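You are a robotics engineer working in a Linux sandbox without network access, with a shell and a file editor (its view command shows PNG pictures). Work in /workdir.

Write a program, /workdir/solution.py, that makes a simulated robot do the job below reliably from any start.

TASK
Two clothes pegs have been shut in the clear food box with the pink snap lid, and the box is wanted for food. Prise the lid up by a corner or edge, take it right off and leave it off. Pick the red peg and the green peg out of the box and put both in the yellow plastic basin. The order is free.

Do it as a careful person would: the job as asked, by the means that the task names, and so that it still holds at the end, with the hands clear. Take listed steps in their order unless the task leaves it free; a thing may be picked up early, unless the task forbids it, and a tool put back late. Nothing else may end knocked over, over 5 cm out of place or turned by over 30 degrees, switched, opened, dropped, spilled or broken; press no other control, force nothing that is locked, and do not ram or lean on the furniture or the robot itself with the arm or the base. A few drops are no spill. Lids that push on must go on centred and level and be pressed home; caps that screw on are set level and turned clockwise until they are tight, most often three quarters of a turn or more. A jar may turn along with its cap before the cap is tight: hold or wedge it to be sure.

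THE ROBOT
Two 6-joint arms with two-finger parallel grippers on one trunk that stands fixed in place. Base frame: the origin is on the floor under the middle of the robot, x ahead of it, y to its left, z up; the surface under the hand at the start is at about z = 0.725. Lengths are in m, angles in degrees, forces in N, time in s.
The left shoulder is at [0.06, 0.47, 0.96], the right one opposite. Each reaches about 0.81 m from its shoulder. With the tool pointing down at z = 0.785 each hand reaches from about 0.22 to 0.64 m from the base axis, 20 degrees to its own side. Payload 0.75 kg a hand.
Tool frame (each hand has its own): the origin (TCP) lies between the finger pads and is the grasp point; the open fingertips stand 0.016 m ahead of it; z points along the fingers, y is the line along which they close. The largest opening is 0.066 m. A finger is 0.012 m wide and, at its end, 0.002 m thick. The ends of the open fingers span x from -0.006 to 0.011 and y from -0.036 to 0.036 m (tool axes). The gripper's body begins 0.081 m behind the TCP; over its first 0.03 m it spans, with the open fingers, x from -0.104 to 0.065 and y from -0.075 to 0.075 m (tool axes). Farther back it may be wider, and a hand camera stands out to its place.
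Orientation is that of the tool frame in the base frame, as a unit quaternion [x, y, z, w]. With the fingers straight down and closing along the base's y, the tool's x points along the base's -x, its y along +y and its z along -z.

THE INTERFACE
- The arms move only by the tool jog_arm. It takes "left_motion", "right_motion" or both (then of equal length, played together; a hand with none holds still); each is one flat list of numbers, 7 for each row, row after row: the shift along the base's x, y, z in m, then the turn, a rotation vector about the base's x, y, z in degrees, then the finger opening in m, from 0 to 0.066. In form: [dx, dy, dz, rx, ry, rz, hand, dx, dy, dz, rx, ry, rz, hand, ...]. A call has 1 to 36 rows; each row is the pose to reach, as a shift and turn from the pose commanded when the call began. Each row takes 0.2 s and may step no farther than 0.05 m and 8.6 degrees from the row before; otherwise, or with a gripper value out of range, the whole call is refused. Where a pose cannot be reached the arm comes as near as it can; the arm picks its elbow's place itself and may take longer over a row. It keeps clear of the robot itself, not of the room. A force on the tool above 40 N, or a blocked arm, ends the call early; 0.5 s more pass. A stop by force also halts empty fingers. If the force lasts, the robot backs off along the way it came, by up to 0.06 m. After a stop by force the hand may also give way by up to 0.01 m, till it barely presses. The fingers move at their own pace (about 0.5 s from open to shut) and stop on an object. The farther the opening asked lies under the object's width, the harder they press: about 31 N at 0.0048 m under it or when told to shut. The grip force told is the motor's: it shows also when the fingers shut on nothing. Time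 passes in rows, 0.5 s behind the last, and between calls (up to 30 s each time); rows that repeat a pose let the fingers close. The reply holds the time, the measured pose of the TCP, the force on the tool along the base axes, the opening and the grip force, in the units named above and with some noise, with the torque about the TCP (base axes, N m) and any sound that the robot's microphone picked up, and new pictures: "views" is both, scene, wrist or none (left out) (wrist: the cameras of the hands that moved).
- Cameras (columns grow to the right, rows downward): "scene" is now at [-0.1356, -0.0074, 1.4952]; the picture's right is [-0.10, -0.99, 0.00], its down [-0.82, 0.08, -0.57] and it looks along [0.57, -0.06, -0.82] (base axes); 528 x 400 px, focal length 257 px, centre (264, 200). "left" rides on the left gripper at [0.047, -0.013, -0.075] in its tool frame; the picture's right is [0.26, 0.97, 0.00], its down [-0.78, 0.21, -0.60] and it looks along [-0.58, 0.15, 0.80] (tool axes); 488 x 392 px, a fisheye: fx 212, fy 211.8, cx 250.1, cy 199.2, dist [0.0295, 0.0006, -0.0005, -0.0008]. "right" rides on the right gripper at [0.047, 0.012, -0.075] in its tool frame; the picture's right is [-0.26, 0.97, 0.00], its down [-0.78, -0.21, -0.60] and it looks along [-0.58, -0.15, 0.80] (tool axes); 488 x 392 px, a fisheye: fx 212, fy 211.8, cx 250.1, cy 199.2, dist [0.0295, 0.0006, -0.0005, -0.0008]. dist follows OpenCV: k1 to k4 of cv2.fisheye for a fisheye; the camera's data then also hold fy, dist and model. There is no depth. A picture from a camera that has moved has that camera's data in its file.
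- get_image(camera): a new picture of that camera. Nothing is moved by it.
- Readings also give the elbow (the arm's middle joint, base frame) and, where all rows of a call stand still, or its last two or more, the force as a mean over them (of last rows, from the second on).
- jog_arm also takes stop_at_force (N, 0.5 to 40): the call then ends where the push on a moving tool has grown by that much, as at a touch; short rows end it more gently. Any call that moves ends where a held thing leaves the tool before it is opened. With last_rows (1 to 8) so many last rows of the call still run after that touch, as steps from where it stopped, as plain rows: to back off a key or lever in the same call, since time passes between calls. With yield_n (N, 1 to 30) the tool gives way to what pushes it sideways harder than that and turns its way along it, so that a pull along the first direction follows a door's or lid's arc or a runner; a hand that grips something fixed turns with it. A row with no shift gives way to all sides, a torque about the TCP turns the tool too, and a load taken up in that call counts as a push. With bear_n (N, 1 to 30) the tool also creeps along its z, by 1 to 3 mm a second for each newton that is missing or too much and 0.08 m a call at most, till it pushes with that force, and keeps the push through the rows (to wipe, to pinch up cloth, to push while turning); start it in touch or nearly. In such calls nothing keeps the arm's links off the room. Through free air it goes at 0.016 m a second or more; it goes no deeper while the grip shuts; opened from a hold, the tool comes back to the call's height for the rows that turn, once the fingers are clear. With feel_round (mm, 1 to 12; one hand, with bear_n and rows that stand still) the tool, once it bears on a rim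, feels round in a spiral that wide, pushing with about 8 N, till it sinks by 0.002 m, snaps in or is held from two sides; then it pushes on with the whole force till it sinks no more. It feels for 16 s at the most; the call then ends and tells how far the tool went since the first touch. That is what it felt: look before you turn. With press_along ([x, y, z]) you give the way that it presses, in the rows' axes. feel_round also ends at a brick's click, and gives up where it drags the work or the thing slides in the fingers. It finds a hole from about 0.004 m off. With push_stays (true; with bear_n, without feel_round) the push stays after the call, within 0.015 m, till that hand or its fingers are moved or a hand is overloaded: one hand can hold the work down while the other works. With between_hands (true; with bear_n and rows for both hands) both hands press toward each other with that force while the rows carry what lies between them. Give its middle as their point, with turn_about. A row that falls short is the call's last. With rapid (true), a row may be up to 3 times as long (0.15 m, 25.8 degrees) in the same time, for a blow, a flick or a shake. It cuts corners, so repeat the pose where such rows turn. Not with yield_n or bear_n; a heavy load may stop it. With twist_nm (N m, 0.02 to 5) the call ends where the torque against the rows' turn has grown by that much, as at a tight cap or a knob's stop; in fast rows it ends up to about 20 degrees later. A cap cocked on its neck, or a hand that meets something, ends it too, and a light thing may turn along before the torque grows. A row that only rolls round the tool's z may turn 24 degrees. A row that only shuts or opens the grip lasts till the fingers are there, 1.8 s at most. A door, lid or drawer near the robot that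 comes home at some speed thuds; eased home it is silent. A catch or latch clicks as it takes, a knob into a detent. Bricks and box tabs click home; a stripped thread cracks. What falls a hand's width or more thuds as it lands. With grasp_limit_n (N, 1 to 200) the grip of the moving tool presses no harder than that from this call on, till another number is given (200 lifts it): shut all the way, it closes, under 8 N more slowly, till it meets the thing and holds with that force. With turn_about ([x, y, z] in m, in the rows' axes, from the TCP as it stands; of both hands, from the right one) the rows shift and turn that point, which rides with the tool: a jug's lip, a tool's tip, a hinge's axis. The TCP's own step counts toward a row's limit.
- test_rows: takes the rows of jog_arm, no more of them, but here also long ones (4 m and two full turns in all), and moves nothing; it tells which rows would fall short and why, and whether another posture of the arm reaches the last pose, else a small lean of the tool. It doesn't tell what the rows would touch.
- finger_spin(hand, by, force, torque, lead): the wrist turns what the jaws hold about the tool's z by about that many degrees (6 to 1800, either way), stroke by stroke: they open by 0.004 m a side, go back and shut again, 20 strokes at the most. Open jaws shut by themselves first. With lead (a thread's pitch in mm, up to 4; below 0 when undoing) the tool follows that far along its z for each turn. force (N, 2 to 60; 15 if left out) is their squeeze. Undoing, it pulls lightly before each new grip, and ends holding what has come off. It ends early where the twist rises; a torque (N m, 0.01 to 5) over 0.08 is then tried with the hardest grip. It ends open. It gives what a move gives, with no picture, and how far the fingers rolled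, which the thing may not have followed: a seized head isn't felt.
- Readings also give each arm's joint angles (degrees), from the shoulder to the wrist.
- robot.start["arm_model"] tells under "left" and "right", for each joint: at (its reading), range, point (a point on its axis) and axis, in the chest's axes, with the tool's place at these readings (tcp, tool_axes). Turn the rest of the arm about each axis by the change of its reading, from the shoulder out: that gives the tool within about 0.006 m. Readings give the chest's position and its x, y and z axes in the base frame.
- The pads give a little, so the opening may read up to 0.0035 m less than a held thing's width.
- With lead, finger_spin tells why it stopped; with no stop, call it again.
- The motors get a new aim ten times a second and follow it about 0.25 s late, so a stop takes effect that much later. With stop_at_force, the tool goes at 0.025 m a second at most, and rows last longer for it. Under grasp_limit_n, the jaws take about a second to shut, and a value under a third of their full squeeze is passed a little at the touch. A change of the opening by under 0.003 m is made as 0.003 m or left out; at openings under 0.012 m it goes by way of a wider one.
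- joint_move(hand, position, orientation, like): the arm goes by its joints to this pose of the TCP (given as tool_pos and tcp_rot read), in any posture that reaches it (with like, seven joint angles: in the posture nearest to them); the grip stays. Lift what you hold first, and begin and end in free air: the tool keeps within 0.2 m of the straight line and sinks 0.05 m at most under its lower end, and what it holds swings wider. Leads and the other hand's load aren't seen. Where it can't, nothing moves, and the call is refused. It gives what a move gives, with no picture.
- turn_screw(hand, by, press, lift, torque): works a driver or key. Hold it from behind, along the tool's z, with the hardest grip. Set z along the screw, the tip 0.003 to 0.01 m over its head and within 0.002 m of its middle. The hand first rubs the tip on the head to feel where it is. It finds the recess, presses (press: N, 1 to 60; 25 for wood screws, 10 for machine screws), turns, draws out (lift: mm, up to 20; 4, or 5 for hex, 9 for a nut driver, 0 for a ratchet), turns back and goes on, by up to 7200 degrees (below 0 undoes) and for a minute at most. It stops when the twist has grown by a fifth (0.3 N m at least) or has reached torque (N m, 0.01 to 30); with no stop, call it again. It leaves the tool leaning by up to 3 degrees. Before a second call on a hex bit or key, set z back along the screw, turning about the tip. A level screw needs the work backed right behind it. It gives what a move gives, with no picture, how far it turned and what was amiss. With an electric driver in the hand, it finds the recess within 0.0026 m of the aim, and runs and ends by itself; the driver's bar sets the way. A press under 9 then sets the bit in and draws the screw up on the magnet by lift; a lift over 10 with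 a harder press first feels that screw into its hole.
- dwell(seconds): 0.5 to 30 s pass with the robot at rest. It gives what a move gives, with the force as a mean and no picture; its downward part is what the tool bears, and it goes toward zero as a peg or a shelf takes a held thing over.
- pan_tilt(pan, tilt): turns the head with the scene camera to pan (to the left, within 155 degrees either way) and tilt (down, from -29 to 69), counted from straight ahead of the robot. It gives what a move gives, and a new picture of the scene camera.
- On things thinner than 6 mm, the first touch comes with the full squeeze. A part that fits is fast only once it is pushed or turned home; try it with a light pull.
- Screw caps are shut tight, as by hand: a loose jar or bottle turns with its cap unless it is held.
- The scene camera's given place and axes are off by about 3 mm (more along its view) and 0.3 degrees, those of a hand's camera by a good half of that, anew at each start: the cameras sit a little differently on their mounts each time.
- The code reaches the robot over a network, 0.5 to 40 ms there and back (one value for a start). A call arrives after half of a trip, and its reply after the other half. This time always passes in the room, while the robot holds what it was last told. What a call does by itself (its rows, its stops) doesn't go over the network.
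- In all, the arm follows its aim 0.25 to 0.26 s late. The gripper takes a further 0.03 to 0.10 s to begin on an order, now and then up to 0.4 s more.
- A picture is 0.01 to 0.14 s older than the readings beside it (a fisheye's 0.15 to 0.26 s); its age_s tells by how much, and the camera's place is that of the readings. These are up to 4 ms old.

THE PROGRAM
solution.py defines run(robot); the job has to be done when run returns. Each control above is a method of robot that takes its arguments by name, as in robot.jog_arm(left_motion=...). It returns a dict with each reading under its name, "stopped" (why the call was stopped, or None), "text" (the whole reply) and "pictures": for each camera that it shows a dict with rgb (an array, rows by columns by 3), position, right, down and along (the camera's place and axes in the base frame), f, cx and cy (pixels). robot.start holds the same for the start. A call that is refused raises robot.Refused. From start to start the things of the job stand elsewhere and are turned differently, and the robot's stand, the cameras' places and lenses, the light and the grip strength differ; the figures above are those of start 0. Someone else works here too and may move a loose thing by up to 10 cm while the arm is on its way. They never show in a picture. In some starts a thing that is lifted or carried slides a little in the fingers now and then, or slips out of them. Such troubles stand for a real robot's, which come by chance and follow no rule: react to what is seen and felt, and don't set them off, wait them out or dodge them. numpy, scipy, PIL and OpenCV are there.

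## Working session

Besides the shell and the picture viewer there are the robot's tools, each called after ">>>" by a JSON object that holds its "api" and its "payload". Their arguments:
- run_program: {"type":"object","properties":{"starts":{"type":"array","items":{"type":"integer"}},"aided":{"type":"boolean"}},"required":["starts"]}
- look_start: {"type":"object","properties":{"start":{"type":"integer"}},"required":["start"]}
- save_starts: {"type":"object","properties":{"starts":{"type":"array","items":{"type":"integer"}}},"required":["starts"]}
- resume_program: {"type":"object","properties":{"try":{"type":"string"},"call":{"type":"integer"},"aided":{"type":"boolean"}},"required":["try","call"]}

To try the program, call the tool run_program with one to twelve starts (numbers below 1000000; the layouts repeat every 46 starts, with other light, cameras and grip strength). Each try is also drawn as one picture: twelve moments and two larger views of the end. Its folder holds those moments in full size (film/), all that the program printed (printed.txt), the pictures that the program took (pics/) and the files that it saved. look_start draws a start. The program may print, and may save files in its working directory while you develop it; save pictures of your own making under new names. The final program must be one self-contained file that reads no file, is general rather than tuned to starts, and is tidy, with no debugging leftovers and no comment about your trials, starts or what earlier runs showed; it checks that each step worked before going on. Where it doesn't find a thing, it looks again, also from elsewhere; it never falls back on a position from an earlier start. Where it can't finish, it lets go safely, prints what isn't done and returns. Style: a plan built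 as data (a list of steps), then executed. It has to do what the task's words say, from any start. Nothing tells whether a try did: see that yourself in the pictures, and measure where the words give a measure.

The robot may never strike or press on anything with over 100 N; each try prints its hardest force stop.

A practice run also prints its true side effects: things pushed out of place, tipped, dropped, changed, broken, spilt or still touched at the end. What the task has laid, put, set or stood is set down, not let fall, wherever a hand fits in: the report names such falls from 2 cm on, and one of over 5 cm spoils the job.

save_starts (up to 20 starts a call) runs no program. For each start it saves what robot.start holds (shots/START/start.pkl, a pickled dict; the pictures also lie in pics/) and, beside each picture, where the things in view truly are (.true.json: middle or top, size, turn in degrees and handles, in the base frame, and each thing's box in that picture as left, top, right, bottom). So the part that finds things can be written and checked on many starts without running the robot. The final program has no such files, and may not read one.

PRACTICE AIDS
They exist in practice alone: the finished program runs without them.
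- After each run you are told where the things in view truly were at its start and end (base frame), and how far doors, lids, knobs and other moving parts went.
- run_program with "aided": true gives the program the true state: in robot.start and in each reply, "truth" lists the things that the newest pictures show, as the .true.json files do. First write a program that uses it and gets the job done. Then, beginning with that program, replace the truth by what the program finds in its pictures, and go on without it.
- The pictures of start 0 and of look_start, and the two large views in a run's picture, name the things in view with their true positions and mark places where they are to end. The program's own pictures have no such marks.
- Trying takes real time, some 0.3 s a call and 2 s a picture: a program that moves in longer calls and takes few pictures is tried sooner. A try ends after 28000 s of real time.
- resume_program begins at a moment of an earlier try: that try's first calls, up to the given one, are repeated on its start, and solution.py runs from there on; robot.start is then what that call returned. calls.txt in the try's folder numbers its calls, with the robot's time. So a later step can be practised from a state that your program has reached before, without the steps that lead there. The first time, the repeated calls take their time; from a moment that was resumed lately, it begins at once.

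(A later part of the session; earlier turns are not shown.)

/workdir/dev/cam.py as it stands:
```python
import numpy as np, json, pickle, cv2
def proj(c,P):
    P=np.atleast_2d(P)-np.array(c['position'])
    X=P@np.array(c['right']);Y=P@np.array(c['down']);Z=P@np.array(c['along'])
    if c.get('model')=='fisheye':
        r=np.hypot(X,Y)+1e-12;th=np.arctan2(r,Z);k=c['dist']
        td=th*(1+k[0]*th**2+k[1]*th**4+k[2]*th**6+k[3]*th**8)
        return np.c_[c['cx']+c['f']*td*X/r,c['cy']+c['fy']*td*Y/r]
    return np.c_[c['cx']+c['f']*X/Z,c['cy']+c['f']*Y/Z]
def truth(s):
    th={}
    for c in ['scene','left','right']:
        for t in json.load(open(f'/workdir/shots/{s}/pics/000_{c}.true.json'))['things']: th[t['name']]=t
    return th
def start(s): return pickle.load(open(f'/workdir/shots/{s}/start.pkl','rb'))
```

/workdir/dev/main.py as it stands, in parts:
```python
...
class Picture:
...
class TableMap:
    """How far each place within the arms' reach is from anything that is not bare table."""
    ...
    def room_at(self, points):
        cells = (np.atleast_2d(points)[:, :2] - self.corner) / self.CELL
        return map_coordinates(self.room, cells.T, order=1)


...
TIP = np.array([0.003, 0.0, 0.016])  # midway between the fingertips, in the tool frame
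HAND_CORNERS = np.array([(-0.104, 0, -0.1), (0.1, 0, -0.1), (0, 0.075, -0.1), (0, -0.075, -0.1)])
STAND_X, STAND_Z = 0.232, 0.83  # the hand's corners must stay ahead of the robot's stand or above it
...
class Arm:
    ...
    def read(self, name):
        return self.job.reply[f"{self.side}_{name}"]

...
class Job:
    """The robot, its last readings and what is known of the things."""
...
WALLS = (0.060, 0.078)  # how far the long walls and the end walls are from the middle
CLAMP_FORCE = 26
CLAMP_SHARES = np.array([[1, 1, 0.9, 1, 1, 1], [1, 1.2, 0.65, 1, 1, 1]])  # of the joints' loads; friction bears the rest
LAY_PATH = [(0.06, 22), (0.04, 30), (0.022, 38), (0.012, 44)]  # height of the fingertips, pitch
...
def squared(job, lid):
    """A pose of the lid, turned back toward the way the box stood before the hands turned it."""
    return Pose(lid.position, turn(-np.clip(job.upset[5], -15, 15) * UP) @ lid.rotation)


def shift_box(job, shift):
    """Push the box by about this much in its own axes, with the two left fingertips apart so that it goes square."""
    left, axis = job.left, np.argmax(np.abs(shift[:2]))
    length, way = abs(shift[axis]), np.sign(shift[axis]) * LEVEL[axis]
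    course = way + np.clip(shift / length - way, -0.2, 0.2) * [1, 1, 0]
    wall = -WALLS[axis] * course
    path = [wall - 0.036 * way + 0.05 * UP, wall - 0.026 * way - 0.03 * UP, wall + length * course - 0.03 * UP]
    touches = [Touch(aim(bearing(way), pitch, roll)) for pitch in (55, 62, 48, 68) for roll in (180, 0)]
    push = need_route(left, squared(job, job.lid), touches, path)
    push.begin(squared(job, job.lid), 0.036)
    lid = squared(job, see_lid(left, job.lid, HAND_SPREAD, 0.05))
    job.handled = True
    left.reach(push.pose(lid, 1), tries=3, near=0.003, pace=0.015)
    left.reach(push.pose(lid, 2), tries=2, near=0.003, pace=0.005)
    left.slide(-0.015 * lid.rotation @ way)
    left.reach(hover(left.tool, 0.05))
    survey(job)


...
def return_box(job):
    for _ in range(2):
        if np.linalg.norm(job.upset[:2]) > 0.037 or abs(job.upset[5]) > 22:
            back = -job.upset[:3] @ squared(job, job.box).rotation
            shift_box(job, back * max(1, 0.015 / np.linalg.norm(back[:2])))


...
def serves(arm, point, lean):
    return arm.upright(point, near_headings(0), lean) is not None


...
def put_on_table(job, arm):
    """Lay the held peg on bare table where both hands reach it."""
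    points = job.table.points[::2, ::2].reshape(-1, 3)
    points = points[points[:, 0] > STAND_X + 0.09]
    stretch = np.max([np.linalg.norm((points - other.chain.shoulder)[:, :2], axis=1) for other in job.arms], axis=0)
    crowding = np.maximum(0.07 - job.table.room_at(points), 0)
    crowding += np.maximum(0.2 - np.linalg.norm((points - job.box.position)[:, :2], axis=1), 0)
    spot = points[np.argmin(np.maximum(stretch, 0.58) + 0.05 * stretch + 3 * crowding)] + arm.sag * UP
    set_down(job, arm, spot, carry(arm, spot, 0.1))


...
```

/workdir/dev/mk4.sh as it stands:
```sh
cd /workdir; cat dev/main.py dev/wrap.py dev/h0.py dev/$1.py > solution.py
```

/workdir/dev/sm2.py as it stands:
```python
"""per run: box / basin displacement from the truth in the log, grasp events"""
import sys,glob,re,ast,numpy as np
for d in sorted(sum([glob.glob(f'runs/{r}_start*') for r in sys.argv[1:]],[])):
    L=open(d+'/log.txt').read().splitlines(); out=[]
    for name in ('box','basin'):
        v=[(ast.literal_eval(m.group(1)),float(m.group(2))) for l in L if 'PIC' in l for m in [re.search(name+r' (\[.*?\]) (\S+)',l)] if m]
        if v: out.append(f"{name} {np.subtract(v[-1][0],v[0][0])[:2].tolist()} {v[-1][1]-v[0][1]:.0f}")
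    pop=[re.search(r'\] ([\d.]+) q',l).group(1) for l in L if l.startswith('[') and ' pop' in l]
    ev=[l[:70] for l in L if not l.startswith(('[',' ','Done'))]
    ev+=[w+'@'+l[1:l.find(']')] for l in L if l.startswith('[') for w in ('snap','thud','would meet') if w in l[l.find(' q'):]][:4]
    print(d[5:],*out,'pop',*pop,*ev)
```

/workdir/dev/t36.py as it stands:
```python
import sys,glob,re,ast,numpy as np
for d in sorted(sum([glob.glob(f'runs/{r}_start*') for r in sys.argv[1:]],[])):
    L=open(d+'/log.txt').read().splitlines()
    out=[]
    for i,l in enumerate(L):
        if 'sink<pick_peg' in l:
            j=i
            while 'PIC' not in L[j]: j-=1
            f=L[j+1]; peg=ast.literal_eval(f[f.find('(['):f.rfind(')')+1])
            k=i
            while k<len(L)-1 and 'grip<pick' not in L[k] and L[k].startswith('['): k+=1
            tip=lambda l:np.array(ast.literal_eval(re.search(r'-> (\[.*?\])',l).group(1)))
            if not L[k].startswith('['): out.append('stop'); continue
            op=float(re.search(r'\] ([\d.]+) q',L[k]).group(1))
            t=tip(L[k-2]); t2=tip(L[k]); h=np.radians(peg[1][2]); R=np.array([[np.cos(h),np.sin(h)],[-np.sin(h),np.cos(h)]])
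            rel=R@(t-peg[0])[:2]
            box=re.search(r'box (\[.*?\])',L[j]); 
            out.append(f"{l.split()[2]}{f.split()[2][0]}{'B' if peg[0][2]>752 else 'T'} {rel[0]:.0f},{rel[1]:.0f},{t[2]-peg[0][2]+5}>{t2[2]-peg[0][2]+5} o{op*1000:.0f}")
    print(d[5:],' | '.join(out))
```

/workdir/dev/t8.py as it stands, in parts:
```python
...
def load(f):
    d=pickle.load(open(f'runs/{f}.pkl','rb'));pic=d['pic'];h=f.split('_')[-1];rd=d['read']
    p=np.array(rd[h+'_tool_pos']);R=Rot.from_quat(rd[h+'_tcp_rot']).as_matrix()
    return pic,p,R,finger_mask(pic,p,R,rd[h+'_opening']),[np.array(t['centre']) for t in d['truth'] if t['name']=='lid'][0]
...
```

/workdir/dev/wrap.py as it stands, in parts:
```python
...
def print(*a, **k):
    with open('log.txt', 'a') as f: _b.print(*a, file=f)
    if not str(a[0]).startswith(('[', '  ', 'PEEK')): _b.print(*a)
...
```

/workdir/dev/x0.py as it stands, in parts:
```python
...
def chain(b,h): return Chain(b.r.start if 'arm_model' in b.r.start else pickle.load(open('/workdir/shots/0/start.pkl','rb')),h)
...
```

```bash
cd /workdir && python dev/sm2.py 082 | cut -c1-160; python dev/t36.py 082; grep -n "PIC" runs/082_start153/log.txt | sed 's/| basin.*//; s/| peg.*//' | awk '{print $3,$4,$6,$7,$8,$9}' | tr '\n' ';' | cut -c1-1100; echo; grep -n -A18 "PIC #12" runs/082_start153/log.txt | cut -c1-130
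```

```text
082_start151 box [4, -14] -4 basin [0, 0] 0 pop 0.0216 put the green peg in the basin: the left hand does not reach the place put the green peg in the basin: th
082_start153 box [11, -29] -5 basin [-10, -8] -1 pop 0.0206
082_start154 box [7, -29] -2 basin [-11, -1] 1 pop 0.0208
082_start155 box [2, -17] 0 basin [0, 3] 1 pop 0.022
082_start156 box [3, -19] 1 basin [-6, 4] 0 pop 0.0213
082_start157 box [14, -12] -3 basin [-4, 1] 0 pop 0.0207 put the red peg in the basin: the right hand does not reach the peg put the red peg in the basin: the r
082_start158 box [19, -8] 0 basin [-1, 0] 0 pop 0.0214
082_start159 box [6, -10] -7 basin [-6, -4] 1 pop 0.0213
082_start160 box [6, -22] -2 basin [-15, -4] 1 pop 0.0211
082_start176 box [8, -38] -1 basin [2, -2] 1 pop 0.042
082_start151 lgB 21,-2,6>6 o12
082_start153 lgB 21,-0,8>8 o12 | rgT 6,1,3>5 o13 | lrB 7,1,7>7 o13 | rrT 6,-0,4>5 o13
082_start154 lgB 20,-1,7>8 o11 | rgT 7,-2,1>2 o14 | lrB 8,-0,10>11 o13 | rrT 6,1,1>1 o14
082_start155 lgB 21,-2,5>5 o10 | rgT 6,0,6>6 o14 | lrB 9,-2,4>5 o13 | rrT 5,0,7>7 o14
082_start156 lgB 21,-1,10>10 o10 | rgT 9,-2,3>4 o14 | lrB 9,-3,18>17 o11 | rrT 8,-2,2>3 o14
082_start157 lgB 23,-1,7>7 o12 | rgT 7,2,3>4 o14 | lrB 9,-0,5>6 o10
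082_start158 lgB 19,-3,14>15 o11 | rgT 7,0,2>2 o14 | lrB 10,-4,12>13 o12 | rrT 6,-1,3>3 o13
082_start159 lgB 23,-1,7>7 o12 | rgT 5,-2,2>2 o14 | lrB 8,-2,5>6 o14 | rrT 8,-1,4>5 o14
082_start160 lgB 21,-3,9>9 o11 | rgT 7,-0,4>5 o14 | lrB 9,-3,10>10 o12 | rrT 5,-2,2>2 o15
082_start176 lgB 20,-1,2>3 o11 | lrB 7,2,3>3 o14
#1 scene [450, 148, 789] 90;#2 right [450, 148, 789] 90;#3 right [450, 148, 789] 90;#4 left [450, 149, 789] 90;#5 left [450, 149, 789] 90;#6 scene [446, 136, 789] 92;#7 left [446, 136, 789] 92;#8 left [446, 136, 789] 92;#9 scene [446, 126, 789] 92;#10 left [446, 126, 789] 92;#11 left [446, 126, 789] 92;#12 left [448, 128, 789] 90;#13 right [458, 126, 789] 86;#14 right [458, 126, 789] 86;#15 right [458, 126, 789] 86;#16 right [458, 126, 789] 86;#17 right [458, 126, 789] 86;#18 right [458, 126, 789] 86;#19 left [458, 126, 789] 86;#20 left [458, 126, 789] 86;#21 left [458, 126, 789] 86;#22 right [461, 119, 789] 85;#23 right [461, 119, 789] 85;#24 right [461, 119, 789] 85;#25 right [461, 119, 789] 85;#26 right [461, 119, 789] 85;#27 right [461, 119, 789] 85;#28 right [461, 119, 789] 85;

101:  PIC #12 left box [448, 128, 789] 90 0 | peg [441, 123, 769] 89 0 | basin [574, -135, 751] -125 0 | peg [464, 143, 769] 88 0 
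102-   FIND #12 green peg ([469, 150, 763], [-1.2, -0.4, -2.7], 'moved', [1, 0, 1]) 0.1
103-   FIND #12 red peg ([443, 130, 764], [-4.0, -0.4, -1.9], 'moved', [0, 0, 0]) 0.1
104-[108.3] pick_peg<move_peg l [2, -2, 3] -> [485, 150, 782] F [-8, 6, 3] 0.0266 q   
105-[109.7] sink<pick_peg l [4, 0, -17] -> [488, 150, 767] F [-15, 10, 4] 0.0264 q   
106-[110.6] slide<sink l [0, 0, -4] -> [489, 150, 766] F [-13, 9, 8] 0.0266 q   
107-[111.5] slide<sink l [0, 0, -4] -> [490, 149, 766] F [-15, 11, 12] 0.0266 q   
108-[112.5] slide<sink l [1, -1, 12] -> [491, 148, 766] F [1, 0, 1] 0.0264 q   
109-[114.0] grip<pick_peg l [0, 0, 0] -> [490, 150, 766] F [-2, 0, 1] 0.0122 q   
110-[115.5] slide<rise l [4, -3, 34] -> [489, 151, 782] F [1, -1, -9] 0.0122 q   
111-[117.3] rise<pick_peg l [-16, 5, 61] -> [479, 154, 844] F [6, -4, -7] 0.012 q   
112-[120.0] carry<put_on_table l [-130, -186, -1] -> [352, -34, 864] F [-10, 19, -1] 0.012 q   
113-[121.1] set_down<put_on_table l [20, -17, 2] -> [370, -53, 865] F [-13, 23, -2] 0.012 q   
114-[123.5] set_down<put_on_table l [-2, 4, -112] -> [369, -51, 758] F [2, -4, 5] 0.012 q   
115-[125.0] sink<set_down l [1, -2, -19] -> [369, -51, 737] F [-4, 7, 5] 0.012 q   
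116-[125.9] slide<sink l [0, 1, -6] -> [369, -51, 731] F [-5, 7, 6] 0.012 q   
117-[126.9] slide<sink l [0, 0, -6] -> [369, -50, 727] F [-12, 21, 8] 0.012 q   
118-[127.8] slide<sink l [0, 0, -4] -> [369, -50, 727] F [-9, 17, 12] 0.012 q   
119-[128.7] slide<sink l [0, 0, -4] -> [370, -52, 727] F [-12, 20, 17] 0.012 q   
```

```bash
cd /workdir && grep -n -m1 -B8 "does not reach" runs/082_start151/log.txt | cut -c1-150;  grep -n -m1 -B34 "does not reach" runs/082_start157/log.txt | sed 's/box .*| basin/basin/' | cut -c1-170
```

```text
109-[113.2] slide<sink l [0, 0, -4] -> [448, 57, 769] F [-9, 9, 4] 0.026 q   
110-[114.2] slide<sink l [0, 0, -4] -> [449, 57, 767] F [-11, 10, 8] 0.026 q   
111-[115.1] slide<sink l [0, 0, -4] -> [450, 55, 768] F [-8, 8, 11] 0.0264 q   
112-[116.0] slide<sink l [1, -1, 13] -> [450, 55, 768] F [0, -2, 0] 0.0256 q   
113-[117.6] grip<pick_peg l [0, 0, 0] -> [450, 55, 768] F [1, -2, 0] 0.012 q   
114-[119.1] slide<rise l [2, -2, 33] -> [448, 59, 779] F [-2, 1, -9] 0.012 q   
115-[120.2] slide<rise l [1, -2, 12] -> [452, 55, 794] F [11, -12, -5] 0.012 q   
116-[122.0] rise<pick_peg l [-13, 7, 64] -> [443, 59, 861] F [12, -15, -4] 0.012 q   
117:put the green peg in the basin: the left hand does not reach the place for the peg
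214-  PIC #21 left basin [486, -126, 751] 97 0 | peg [479, -125, 734] 118 0 | lid [365, 473, 730] 92 0 | peg [601, 423, 730] 90 0
215-   FIND #21 red peg ([405, 221, 765], [-0.9, 0.9, 0.8], 'moved', [0, -1, 2]) 0.1
216-   FIND #21 green peg None 0.0
217-[222.0] pick_peg<move_peg l [1, -5, 17] -> [410, 220, 786] F [5, -3, -9] 0.0245 q   
218-[223.0] pick_peg<move_peg l [-7, 6, -16] -> [407, 223, 783] F [-6, 4, 2] 0.0245 q   
219-[224.3] sink<pick_peg l [7, -1, -15] -> [411, 222, 769] F [-4, 3, 5] 0.0245 q   
220-[225.3] slide<sink l [0, 0, -4] -> [412, 222, 766] F [-3, 1, 6] 0.0245 q   
221-[226.3] slide<sink l [0, 0, -4] -> [413, 222, 765] F [-6, 5, 12] 0.0245 q   
222-[227.2] slide<sink l [0, 0, -4] -> [414, 221, 765] F [-9, 8, 21] 0.0248 q   
223-[228.2] slide<sink l [1, -1, 13] -> [414, 221, 766] F [-2, 3, 0] 0.0241 q   
224-[229.8] grip<pick_peg l [0, 0, 0] -> [413, 221, 766] F [-2, 2, 0] 0.0102 q   
225-[231.3] slide<rise l [2, -2, 28] -> [410, 224, 782] F [2, -2, -9] 0.0102 q   
226-[233.1] rise<pick_peg l [-16, 6, 60] -> [397, 230, 842] F [-1, 0, -9] 0.0102 q   
227-[235.7] carry<put_on_table l [-72, -205, 1] -> [329, 21, 855] F [-9, 16, -1] 0.0102 q   
228-[236.8] set_down<put_on_table l [8, -20, -8] -> [334, -1, 847] F [-11, 17, 0] 0.0102 q   
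229-[237.8] set_down<put_on_table l [2, 3, 14] -> [336, 1, 846] F [11, -18, -2] 0.0102 q   
230-[239.8] set_down<put_on_table l [-6, 7, -109] -> [333, 8, 758] F [2, -4, 5] 0.0102 q   
231-[240.8] set_down<put_on_table l [2, -6, -2] -> [334, 7, 751] F [-10, 16, 2] 0.0102 q   
232-[242.1] sink<set_down l [1, -4, -17] -> [335, 3, 734] F [-7, 15, 6] 0.0102 q   
233-[243.1] slide<sink l [-1, 1, -8] -> [336, 1, 733] F [-10, 18, 10] 0.0102 q   
234-[244.0] slide<sink l [0, 0, -4] -> [336, -1, 733] F [-6, 9, 14] 0.0102 q   
235-[245.0] slide<sink l [1, -2, 12] -> [337, -2, 733] F [-3, 2, 1] 0.0102 q   
236-[246.6] grip<set_down l [0, 0, 0] -> [335, 0, 733] F [-9, 14, 3] 0.0241 q   
237-[248.1] slide<rise l [1, -2, 31] -> [335, 1, 747] F [9, -16, -9] 0.0241 q   
238-[249.5] rise<set_down l [-3, 6, 34] -> [333, 5, 781] F [10, -15, -8] 0.0241 q   
239-[251.3] travel<park l [2, -3, 153] -> [336, 0, 932] F [0, 2, -8] 0.0241 q   
240-[253.6] swing<travel l JM -> [319, 570, 967] F [13, 4, 2] 0.0241 q [-21, -12, 118, 0, 75, -21]  
241-[254.6] travel<park l [-3, 0, 10] -> [315, 571, 977] F [10, 3, 0] 0.0241 q   
242-[256.9] swing<travel r JM -> [313, -27, 923] F [-8, -16, -2] 0.0238 q [62, 25, 78, -4, 66, 34]  
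243-[258.1] travel<go_over r [-1, 1, -71] -> [314, -22, 856] F [1, 2, 6] 0.0269 q   
244-[259.0] look<pick_peg r [0, 0, 0] -> [314, -22, 854] F [1, 2, 6] 0.0269 q   
245-  PIC #22 right basin [486, -126, 751] 97 0 | peg [479, -125, 734] 118 0 | lid [365, 473, 730] 92 0 | peg [601, 423, 730] 90 0
246-   FIND #22 red peg ([329, -9, 740], [0.1, 0.4, -158.3], 'moved', [-2, -5, 1]) 0.4
247-   FIND #22 green peg None 0.0
248:put the red peg in the basin: the right hand does not reach the peg
```

```bash
cd /workdir && python - <<'E'
p='dev/main.py'; s=open(p).read()
def rep(a,b):
    global s
    assert s.count(a)==1,(s.count(a),a)
    s=s.replace(a,b)
rep('''HAND_CORNERS = np.array([(-0.104, 0, -0.1), (0.1, 0, -0.1), (0, 0.075, -0.1), (0, -0.075, -0.1)])''',
'''HAND_CORNERS = np.array([(-0.104, 0, -0.1), (0, 0.075, -0.1), (0, -0.075, -0.1)])''')
rep("for pitch in (55, 62, 48, 68) for roll in (180, 0)]","for roll in (180, 0) for pitch in (55, 62, 48, 68)]")
rep("points[:, 0] > STAND_X + 0.09]","points[:, 0] > STAND_X + 0.07]")
rep('''        if np.linalg.norm(job.upset[:2]) > 0.037 or abs(job.upset[5]) > 22:
            back = -job.upset[:3] @ squared(job, job.box).rotation
            shift_box(job, back * max(1, 0.015 / np.linalg.norm(back[:2])))
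''','''        back = -job.upset[:3] @ squared(job, job.box).rotation - LATER_SHOVE
        if np.linalg.norm(back[:2]) > 0.036 or abs(job.upset[5]) > 22:
            shift_box(job, back * max(1, 0.015 / np.linalg.norm(back[:2])))
''')
rep('''CLAMP_FORCE = 26
''','''LATER_SHOVE = np.array([0.008, -0.014, 0])  # taking the lid and the pegs moves the light box by about this much
CLAMP_FORCE = 26
''')
open(p,'w').write(s)
E
cat > dev/t39.py <<'E'
import sys,glob,pickle,numpy as np
sys.path.insert(0,'dev')
from main import *
from cam import truth,start
import cv2
class R: Refused=RuntimeError
r=R(); r.start=start(13); job=Job(r)
seen=set()
for d in sorted(glob.glob('runs/075*')+glob.glob('runs/082*')+glob.glob('runs/070*')):
    P=[pickle.load(open(f,'rb')) for f in sorted(glob.glob(d+'/p??.pkl'))[:18]]
    P=[p for p in P if p['name']=='scene'][-1]
    box=[t for t in P['truth'] if t['name']=='food box']
    if not box: continue
    box=np.array(box[0]['centre'])
    if box[1]>0.2: continue
    pic=Picture(P['pic'],P['gains']); table=TableMap(pic,box)
    points=table.points[::2,::2].reshape(-1,3); points=points[points[:,0]>STAND_X+0.07]
    stretch=np.max([np.linalg.norm((points-o.chain.shoulder)[:,:2],axis=1) for o in job.arms],axis=0)
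    crowd=np.maximum(0.07-table.room_at(points),0)+np.maximum(0.2-np.linalg.norm((points-box)[:,:2],axis=1),0)
    k=np.argmin(np.maximum(stretch,0.58)+0.05*stretch+3*crowd); s=points[k]
    print(d[5:],box[:2],s[:2].round(3),round(stretch[k],3),table.room_at(s).round(3),[next((m for m in range(12,48,3) if serves(a,s,m)),None) for a in job.arms])
    if '082_start151' in d:
        im=cv2.resize(P['pic']['rgb'][130:330,120:420],None,fx=3,fy=3)
        m=cv2.resize((np.clip(table.room/0.1,0,1)*255).astype(np.uint8)[::-1,::-1][:,60:260],(900,600))
        cv2.imwrite('/tmp/a.png',np.hstack([im[...,::-1],np.dstack([m]*3)]))
E
python dev/t39.py
```

```text
070_start231 [0.406 0.084] [ 0.31 -0.1 ] 0.623 [0.065] [21, 12]
070_start232 [0.422 0.11 ] [ 0.56 -0.07] 0.736 [0.069] [None, 24]
070_start240 [0.532 0.095] [0.34 0.02] 0.564 [0.05] [12, 12]
070_start244 [0.513 0.094] [ 0.35 -0.03] 0.578 [0.065] [12, 12]
075_start148 [0.526 0.088] [ 0.36 -0.03] 0.583 [0.07] [12, 12]
075_start151 [0.418 0.053] [ 0.31 -0.14] 0.659 [0.068] [30, 12]
075_start152 [0.514 0.096] [ 0.36 -0.04] 0.592 [0.071] [15, 12]
075_start232 [0.401 0.106] [ 0.56 -0.07] 0.736 [0.069] [None, 24]
082_start151 [0.42  0.036] [ 0.31 -0.14] 0.659 [0.068] [30, 12]
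082_start153 [0.446 0.126] [ 0.35 -0.05] 0.595 [0.068] [15, 12]
082_start154 [0.398 0.13 ] [ 0.31 -0.05] 0.577 [0.07] [12, 12]
082_start155 [0.537 0.143] [0.36 0.  ] 0.558 [0.07] [12, 12]
082_start156 [0.553 0.084] [0.37 0.  ] 0.563 [0.076] [12, 12]
082_start158 [0.502 0.089] [ 0.36 -0.06] 0.609 [0.07] [18, 12]
082_start159 [0.509 0.144] [0.31 0.  ] 0.532 [0.08] [12, 12]
082_start160 [0.475 0.084] [ 0.31 -0.03] 0.559 [0.075] [12, 12]
```

View /tmp/a.png

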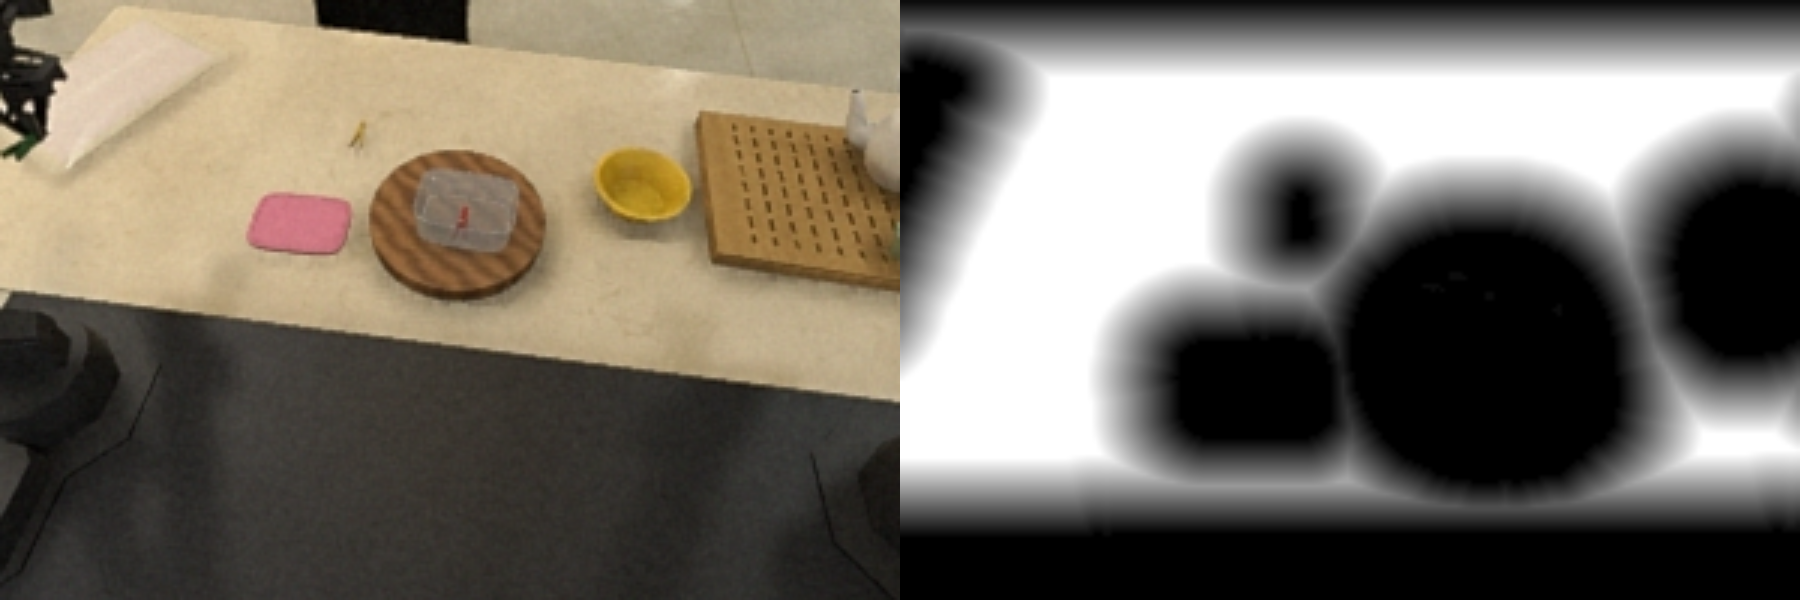

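```bash
cd /workdir && wc -l dev/main.py && sed -n 1,420p dev/main.py
```

```text
1224 dev/main.py
"""Prise the lid off the food box and put the two clothes pegs in the basin.

The head camera tells roughly where things are.  Each contact is then aimed
with the camera of the hand that makes it, by fitting the outline of a model
of the thing, so that the errors of that arm's readings cancel out.
Lengths are in metres, angles in degrees, forces in newtons.
"""

from collections import namedtuple

import cv2
import numpy as np
from scipy.ndimage import distance_transform_edt, map_coordinates
from scipy.optimize import least_squares
from scipy.spatial.transform import Rotation


class Setback(Exception):
    """A step did not work out; it may be tried again."""


class Refusal(Setback):
    """The robot refused a call, so nothing has moved."""


# ------------------------------------------------------------------ geometry

UP = np.array([0.0, 0.0, 1.0])
LEVEL = np.eye(3)
STILL = np.zeros(6)  # a move is a shift followed by a rotation vector


def unit(vector):
    return np.asarray(vector, float) / np.linalg.norm(vector)


def turn(rotvec):
    return Rotation.from_rotvec(np.radians(rotvec)).as_matrix()


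def rotvec_of(rotation):
    return np.degrees(Rotation.from_matrix(rotation).as_rotvec())


def bearing(vector):
    return np.degrees(np.arctan2(vector[1], vector[0]))


def elevation(vector):
    return np.degrees(np.arctan2(vector[2], np.hypot(vector[0], vector[1])))


def apart(a, b):
    """Distance on the table plane."""
    return np.hypot(a[0] - b[0], a[1] - b[1])


def frame(z, near_x):
    z = unit(z)
    x = unit(near_x - z * (near_x @ z))
    return np.c_[x, np.cross(z, x), z]


def aim(heading, pitch, roll=0):
    """Tool orientation with the fingers `pitch` below the horizon; at roll 0 the camera is under them."""
    return turn(heading * UP) @ turn([0, 90 + pitch, 0]) @ turn(roll * UP)


class Pose(namedtuple("Pose", "position rotation")):
    def at(self, points):
        """Points of this frame in the base frame."""
        return self.position + np.asarray(points) @ self.rotation.T

    def local(self, points):
        return (np.asarray(points) - self.position) @ self.rotation

    def carry(self, pose):
        """A pose of this frame in the base frame."""
        return Pose(self.at(pose.position), self.rotation @ pose.rotation)

    def inverse(self):
        return Pose(self.local(np.zeros(3)), self.rotation.T)

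    def moved(self, move):
        return Pose(self.position + move[:3], turn(move[3:]) @ self.rotation)

    def move_to(self, other):
        return np.r_[other.position - self.position, rotvec_of(other.rotation @ self.rotation.T)]

    @property
    def heading(self):
        return bearing(self.rotation[:, 0])

    def levelled(self):
        return Pose(self.position, turn(self.heading * UP))


# -------------------------------------------------------------------- things

TABLE_Z = 0.725
BOX_FLOOR_Z = TABLE_Z + 0.039
LID_Z = TABLE_Z + 0.091
BASIN_DEPTH = 0.047
BASIN_RIM_Z = TABLE_Z + 0.051
PEG_HEIGHT = 0.010


def ring(half_x, half_y, z, power=2):
    """A superellipse: a circle, or with a higher power a rounded rectangle."""
    angles = np.linspace(0, 2 * np.pi, 48, endpoint=False)
    c, s = np.cos(angles), np.sin(angles)
    radius = (np.abs(c) ** power + np.abs(s) ** power) ** (-1 / power)
    return np.c_[half_x * radius * c, half_y * radius * s, np.full(len(c), z)]


def prism(corners, height):
    return np.array([(x, y, z) for x, y in corners for z in (-height / 2, height / 2)])


# A shape is a union of convex bodies.  `tint` picks its pixels from log(R/G) and log(B/G),
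# `contrast` weighs R, G and B so that it stands out, and `headings` are the ways its
# x axis may lie against the long axis of its silhouette.
Shape = namedtuple("Shape", "name bodies tint contrast headings")

LID = Shape(
    "lid",
    [np.vstack([ring(0.0568, 0.0789, -0.0047, 5), ring(0.0573, 0.0794, 0.0034, 5),
                ring(0.0566, 0.0787, 0.0046, 5)])],
    lambda red, blue: (red > 0.1) & (red + blue > 0.25) & (blue > 0.17 * red),
    (1, -2, 1), (-90,))
BASIN = Shape(
    "basin",
    [np.vstack([ring(0.07, 0.07, -0.001), ring(0.07, 0.07, -0.004), ring(0.044, 0.044, -0.05)])],
    lambda red, blue: (blue < -0.55) & (red > 0) & (red < 0.08 - 0.28 * blue),
    (0.5, 0.5, -1), (0,))
PEG_BODIES = [  # the nose points along x
    prism([(0.031, 0.0043), (0.031, -0.0043), (-0.002, -0.0066), (-0.002, 0.0066)], PEG_HEIGHT),
    prism([(-0.031, 0.0112), (-0.031, 0.0078), (-0.002, 0), (0.002, 0), (0, 0.0065)], PEG_HEIGHT),
    prism([(-0.031, -0.0112), (-0.031, -0.0078), (-0.002, 0), (0.002, 0), (0, -0.0065)], PEG_HEIGHT)]
PEGS = {
    "red": Shape("red peg", PEG_BODIES,
                 lambda red, blue: (red > 0.36) & (blue < 0.15 * red) & (blue > -0.45 * red),
                 (1, -1.3, 0.3), (0, 180)),
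    "green": Shape("green peg", PEG_BODIES,
                   lambda red, blue: (red < -0.18) & (blue < 0.4 * red),
                   (-1, 1, 0), (0, 180))}


# -------------------------------------------------------------------- vision

# Corners of one finger in the tool frame, with its pad at y = 0.
FINGER = np.array([
    (0.0085, 0, 0.016), (-0.001, 0, 0.016), (0.0085, 0.002, 0.016), (0.022, 0, -0.04),
    (-0.015, 0, -0.06), (0.028, 0, -0.058), (0.022, 0.018, -0.035), (-0.015, 0.018, -0.035),
    (0.028, 0.03, -0.058), (0.028, 0.03, -0.045)])


def disc(radius):
    return cv2.getStructuringElement(cv2.MORPH_ELLIPSE, (2 * radius + 1, 2 * radius + 1))


def grown(mask, radius=1):
    return cv2.dilate(mask.astype(np.uint8), disc(radius)) > 0


def white_balance(rgb):
    """Channel gains that make the bright surfaces of a picture grey."""
    pixels = rgb.reshape(-1, 3).astype(float) + 1
    bright = pixels[pixels[:, 1] >= np.percentile(pixels[:, 1], 70)]
    return np.median(bright[:, 1:2] / bright, axis=0)


class Picture:
    def __init__(self, data, gains):
        self.origin = np.array(data["position"])
        self.axes = np.c_[data["right"], data["down"], data["along"]]
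        self.focal = np.array([data["f"], data.get("fy", data["f"])])
        self.centre = np.array([data["cx"], data["cy"]]) - 0.5
        self.fisheye = [*data["dist"][::-1], 1] if data.get("model") == "fisheye" else None
        self.rgb = (data["rgb"] * gains).astype(np.float32)
        smooth = cv2.GaussianBlur(self.rgb, (0, 0), 0.8) + 5
        self.red, self.blue = (np.log(smooth[..., k] / smooth[..., 1]) for k in (0, 2))
        self.brightness = smooth.max(axis=2)
        rows, columns = np.indices(self.red.shape)
        self.hidden = np.ones(self.red.shape, bool)
        self.hidden[4:-4, 4:-4] = False
        if self.fisheye:
            self.hidden |= np.hypot(columns - self.centre[0], rows - self.centre[1]) > 238

    def project(self, points):
        local = (np.atleast_2d(points) - self.origin) @ self.axes
        off_axis = np.hypot(local[:, 0], local[:, 1]) + 1e-12
        angle = np.arctan2(off_axis, local[:, 2])
        radius = angle * np.polyval(self.fisheye, angle ** 2) if self.fisheye else np.tan(angle)
        return self.centre + self.focal * local[:, :2] * (radius / off_axis)[:, None]

    def rays(self, pixels):
        flat = (np.atleast_2d(pixels) - self.centre) / self.focal
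        radius = np.hypot(flat[:, 0], flat[:, 1]) + 1e-12
        angle = np.arctan(radius)
        for _ in range(8 if self.fisheye else 0):
            angle = radius / np.polyval(self.fisheye, angle ** 2)
        return np.c_[flat * (np.sin(angle) / radius)[:, None], np.cos(angle)] @ self.axes.T

    def on_level(self, pixels, z):
        """Where the rays of these pixels come down to the height z."""
        rays = self.rays(pixels)
        return self.origin + rays * ((z - self.origin[2]) / np.minimum(rays[:, 2], -0.05))[:, None]

    def silhouette(self, bodies):
        mask = np.zeros(self.red.shape, np.uint8)
        for points in bodies:
            cv2.fillConvexPoly(mask, cv2.convexHull(self.project(points).round().astype(np.int32)), 1)
        return mask

    def hide(self, bodies):
        blend = np.linspace(0, 1, 6)[:, None, None, None]  # a fisheye bends the edges between corners
        dense = [(body[:, None] * blend + body[None] * (1 - blend)).reshape(-1, 3) for body in bodies]
        self.hidden |= grown(self.silhouette(dense), 5)

    def blobs(self, shape, least=6):
        """Connected patches of the shape's colour, as masks, the largest first."""
        mask = (shape.tint(self.red, self.blue) & (self.brightness > 35)).astype(np.uint8)
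        count, labels = cv2.connectedComponents(cv2.morphologyEx(mask, cv2.MORPH_CLOSE, disc(2)))
        sizes = np.bincount(labels[mask > 0], minlength=count)
        return [labels == k for k in np.argsort(-sizes)[:8] if k and sizes[k] >= least]

    def outline(self, shape, blob):
        """Points on the free edge of a blob, to a fraction of a pixel."""
        contours = cv2.findContours(blob.astype(np.uint8), cv2.RETR_EXTERNAL, cv2.CHAIN_APPROX_NONE)[0]
        contour = max(contours, key=len)[:, 0]
        free = ~self.hidden[contour[:, 1], contour[:, 0]]
        if len(shape.bodies) == 1:  # dents in a convex thing's outline belong to what lies before it
            hull = cv2.convexHull(contour)
            free &= [cv2.pointPolygonTest(hull, point, True) < 2.5 for point in contour.astype(float).tolist()]
        tangent = np.roll(contour, -3, axis=0) - np.roll(contour, 3, axis=0)
        normal = tangent[:, ::-1] * [-1, 1] / (np.linalg.norm(tangent, axis=1, keepdims=True) + 1e-9)
        offsets = np.arange(-3.5, 3.6, 0.25)
        probes = contour[:, None] + normal[:, None] * offsets[None, :, None]
        profile = map_coordinates(self.rgb @ np.float32(shape.contrast), [probes[..., 1], probes[..., 0]],
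                                  order=1, mode="nearest")
        inner, outer = profile[:, :10].mean(axis=1), profile[:, -5:].mean(axis=1)
        share = np.clip((profile - outer[:, None]) / np.maximum(inner - outer, 1)[:, None], 0, 1)
        edge = contour + normal * (offsets[0] + 0.25 * (share.sum(axis=1) - 0.5))[:, None]
        return edge[free & (inner - outer > 15)]


def angle_outside(origin, rays, body):
    """How far each ray passes outside a convex body, in radians (negative inside)."""
    corners = body - origin
    corners /= np.linalg.norm(corners, axis=1, keepdims=True)
    view = frame(corners.mean(axis=0), np.array([0.3, 0.5, 0.8]))
    flat = corners @ view
    hull = corners[cv2.convexHull(np.float32(1000 * flat[:, :2] / flat[:, 2:]), returnPoints=False)[:, 0]]
    normals = np.cross(hull, np.roll(hull, -1, axis=0))
    normals /= np.linalg.norm(normals, axis=1, keepdims=True) + 1e-12
    return (rays @ (normals * -np.sign(normals @ view[:, 2])[:, None]).T).max(axis=1)


def fit_outline(picture, shape, edge, guess, spread):
    """The pose near `guess` (by `spread`: millimetres and degrees) whose outline follows `edge`."""
    rays = picture.rays(edge)

    def posed(change):
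        return Pose(guess.position + change[:3] / 1000, turn(change[3:]) @ guess.rotation)

    def misfit(change, tolerance):
        pose = posed(change)
        gaps = np.min([angle_outside(picture.origin, rays, pose.at(body)) for body in shape.bodies], axis=0)
        gaps = (gaps * picture.focal[0] + 0.3) / tolerance
        return np.r_[0.5 * tolerance * np.sign(gaps) * np.sqrt(np.log1p(gaps ** 2)), change / spread]

    change = np.zeros(6)
    for tolerance in (20, 4, 1):
        change = least_squares(misfit, change, args=(tolerance,), max_nfev=20, ftol=1e-4).x
    return posed(change)


def blob_poses(picture, shape, blob, z):
    """Level poses at the height z that lie along a blob."""
    points = picture.on_level(np.argwhere(blob)[:, ::-1], z)
    middle = points.mean(axis=0)
    long_axis = np.linalg.eigh(np.cov((points - middle)[:, :2].T))[1][:, 1]
    heading = bearing(long_axis) % 180
    return [Pose(middle, turn((heading + offset) * UP)) for offset in shape.headings]


def find(picture, shape, guess, spread, within):
    """The pose of the shape if the picture shows it within that distance of the guess, else None."""
    best, best_match = None, 0.6
    shown = ~picture.hidden
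    expected = picture.silhouette([guess.at(body) for body in shape.bodies]) > 0
    blobs = picture.blobs(shape, least=max(6, (expected & shown).sum() // 12))
    for blob in blobs[:4]:
        edge = picture.outline(shape, blob)
        if len(edge) < 20:
            continue
        guesses = [guess] if (blob & expected).any() else []
        guesses += [pose for pose in blob_poses(picture, shape, blob, guess.position[2])
                    if apart(pose.position, guess.position) < within]
        for start in guesses:
            pose = fit_outline(picture, shape, edge, start, np.array(spread, float))
            model = picture.silhouette([pose.at(body) for body in shape.bodies]) > 0
            seen = blob | (model & np.any(blobs, axis=0))
            either = (model | seen) & shown
            match = (either & grown(model) & grown(seen)).sum() / max(either.sum(), 1)
            if match > best_match and np.linalg.norm(pose.position - guess.position) < within:
                best, best_match = pose, match
            if best_match > 0.9:
                return best
    return best


class TableMap:
    """How far each place within the arms' reach is from anything that is not bare table."""

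    CELL = 0.005

    def __init__(self, picture, beside):
        xs, ys = np.arange(0.15, 0.9, self.CELL), np.arange(-0.7, 1.0, self.CELL)
        self.corner = np.array([xs[0], ys[0]])
        self.points = np.stack(np.broadcast_arrays(xs[:, None], ys[None], TABLE_Z), axis=-1)
        pixels = picture.project(self.points.reshape(-1, 3)).T[::-1]
        look = np.stack([map_coordinates(layer, pixels, order=1, cval=9).reshape(len(xs), len(ys))
                         for layer in (picture.red, picture.blue, np.log(picture.brightness))], axis=-1)
        distance = np.linalg.norm(self.points[..., :2] - beside[:2], axis=-1)
        around = (distance > 0.17) & (distance < 0.26) & (self.points[..., 0] > beside[0] - 0.1)
        odd = look - np.median(look[around], axis=0)
        bare = (np.abs(odd[..., :2]) < [0.07, 0.1]).all(axis=-1) & (odd[..., 2] > -0.3) & (odd[..., 2] < 0.5)
        labels = cv2.connectedComponents(cv2.morphologyEx(bare.astype(np.uint8), cv2.MORPH_OPEN, disc(1)))[1]
        table = bare & (np.bincount(labels[around], minlength=labels.max() + 1) > 30)[labels]
        self.room = distance_transform_edt(np.pad(table, 1))[1:-1, 1:-1] * self.CELL

    def room_at(self, points):
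        cells = (np.atleast_2d(points)[:, :2] - self.corner) / self.CELL
        return map_coordinates(self.room, cells.T, order=1)


# ---------------------------------------------------------------------- arms

TIP = np.array([0.003, 0.0, 0.016])  # midway between the fingertips, in the tool frame
HAND_CORNERS = np.array([(-0.104, 0, -0.1), (0, 0.075, -0.1), (0, -0.075, -0.1)])
STAND_X, STAND_Z = 0.232, 0.83  # the hand's corners must stay ahead of the robot's stand or above it
WIDEST = 0.066
BEST_LEAN = 12  # keeps the backs of the fingers off the box's far wall
CLEAR_Z = LID_Z + 0.13  # at this height a hand in any orientation clears the things of the job


class Chain:
    """Joint model of one arm: turret, shoulder, elbow and a roll-pitch-roll wrist."""

    JOINTS = [0, 1, 3, 4, 5, 6]
    STIFFNESS = np.array([250, 180, 330, 400, 400, 400])  # N m per radian
    # By friction the first three joints trail their commands: so far turning back, so far turning on.
    PLAY = np.array([[-0.15, -2.25, -0.65], [0.15, -0.2, 0.05]])

    def __init__(self, start, side):
        model = start["arm_model"][side]
        chest = Pose(np.array(start["chest position"]), np.array(start["chest axes"]).T)
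        self.zero, self.limits = (np.array(model[key])[self.JOINTS] for key in ("at", "range"))
        self.points = chest.at(np.array(model["point"])[self.JOINTS])
        self.axes = [unit(chest.rotation @ model["axis"][k]) for k in self.JOINTS]
        self.tool = Pose(chest.at(model["tcp"]), turn(rotvec_of(chest.rotation @ np.array(model["tool_axes"]).T)))
        self.shoulder, elbow, wrist = self.points[[1, 2, 4]]
        self.upper, self.fore = elbow - self.shoulder, wrist - elbow
        self.hand_length = np.linalg.norm(self.tool.position - wrist)

    def displacement(self, angles):
        moved = Pose(np.zeros(3), LEVEL)
        for angle, zero, point, axis in zip(angles, self.zero, self.points, self.axes):
            spin = turn((angle - zero) * axis)
            moved = Pose(moved.at(point - spin @ point), moved.rotation @ spin)
        return moved

    def pose(self, angles):
        return self.displacement(angles).carry(self.tool)

    def arm_angles(self, tool):
        """Angles of the first three joints, which bring the wrist to its place."""
        span = tool.at([0, 0, -self.hand_length]) - self.shoulder
        length, upper, fore = (np.linalg.norm(v) for v in (span, self.upper, self.fore))
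        lift, dip = (np.degrees(np.arccos(np.clip((a * a + length * length - b * b) / (2 * a * length), -1, 1)))
                     for a, b in ((upper, fore), (fore, upper)))
        return self.zero[:3] + [(bearing(span) - bearing(self.upper + self.fore)) * self.axes[0][2],
                                elevation(self.upper) - elevation(span) - lift,
                                lift + dip - elevation(self.upper) + elevation(self.fore)]

    def posture(self, tool, bend):
        """Joint angles with the wrist bent down (1) or up (-1), or None near a limit or a singularity."""
        length = np.linalg.norm(tool.at([0, 0, -self.hand_length]) - self.shoulder)
        if not 0.15 < length < np.linalg.norm(self.upper) + np.linalg.norm(self.fore) - 0.02:
            return None
        arm = self.arm_angles(tool)
        straight, carried = self.pose([*arm, 0, 0, 0]).rotation, self.displacement(arm).rotation
        forearm = frame(straight[:, 2], carried @ self.axes[2])
        wrist = forearm.T @ tool.rotation @ straight.T @ forearm
        angles = np.r_[arm, np.degrees([
            np.arctan2(*bend * wrist[:2, 2] * [1, -1]) * np.sign(carried @ self.axes[3] @ forearm[:, 2]),
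            np.arccos(np.clip(wrist[2, 2], -1, 1)) * bend,
            np.arctan2(*bend * wrist[2, :2]) * np.sign(self.axes[5] @ self.tool.rotation[:, 2])])]
        margin = np.minimum(angles - self.limits[:, 0], self.limits[:, 1] - angles)
        return angles if (margin > [5, 4, 5, 8, 5, 15]).all() and abs(angles[4]) > 15 else None

    def swung(self, tool, change):
        """Where a tool pose goes when the first three joints turn by so much."""
        angles = self.arm_angles(tool)
        return self.displacement(angles + change).carry(self.displacement(angles).inverse().carry(tool))

    def move(self, angles, change):
        return self.pose(angles).move_to(self.pose(angles + change))

    def levers(self, angles):
        """For each joint, the torque that it takes per unit of force and of torque at the tool."""
        return np.array([self.move(angles, nudge) for nudge in 0.01 * np.eye(6)]) * np.repeat([np.degrees(100), 100], 3)


def tool_pose(point, rotation, tip=TIP):
    return Pose(np.asarray(point) - rotation @ tip, rotation)
```

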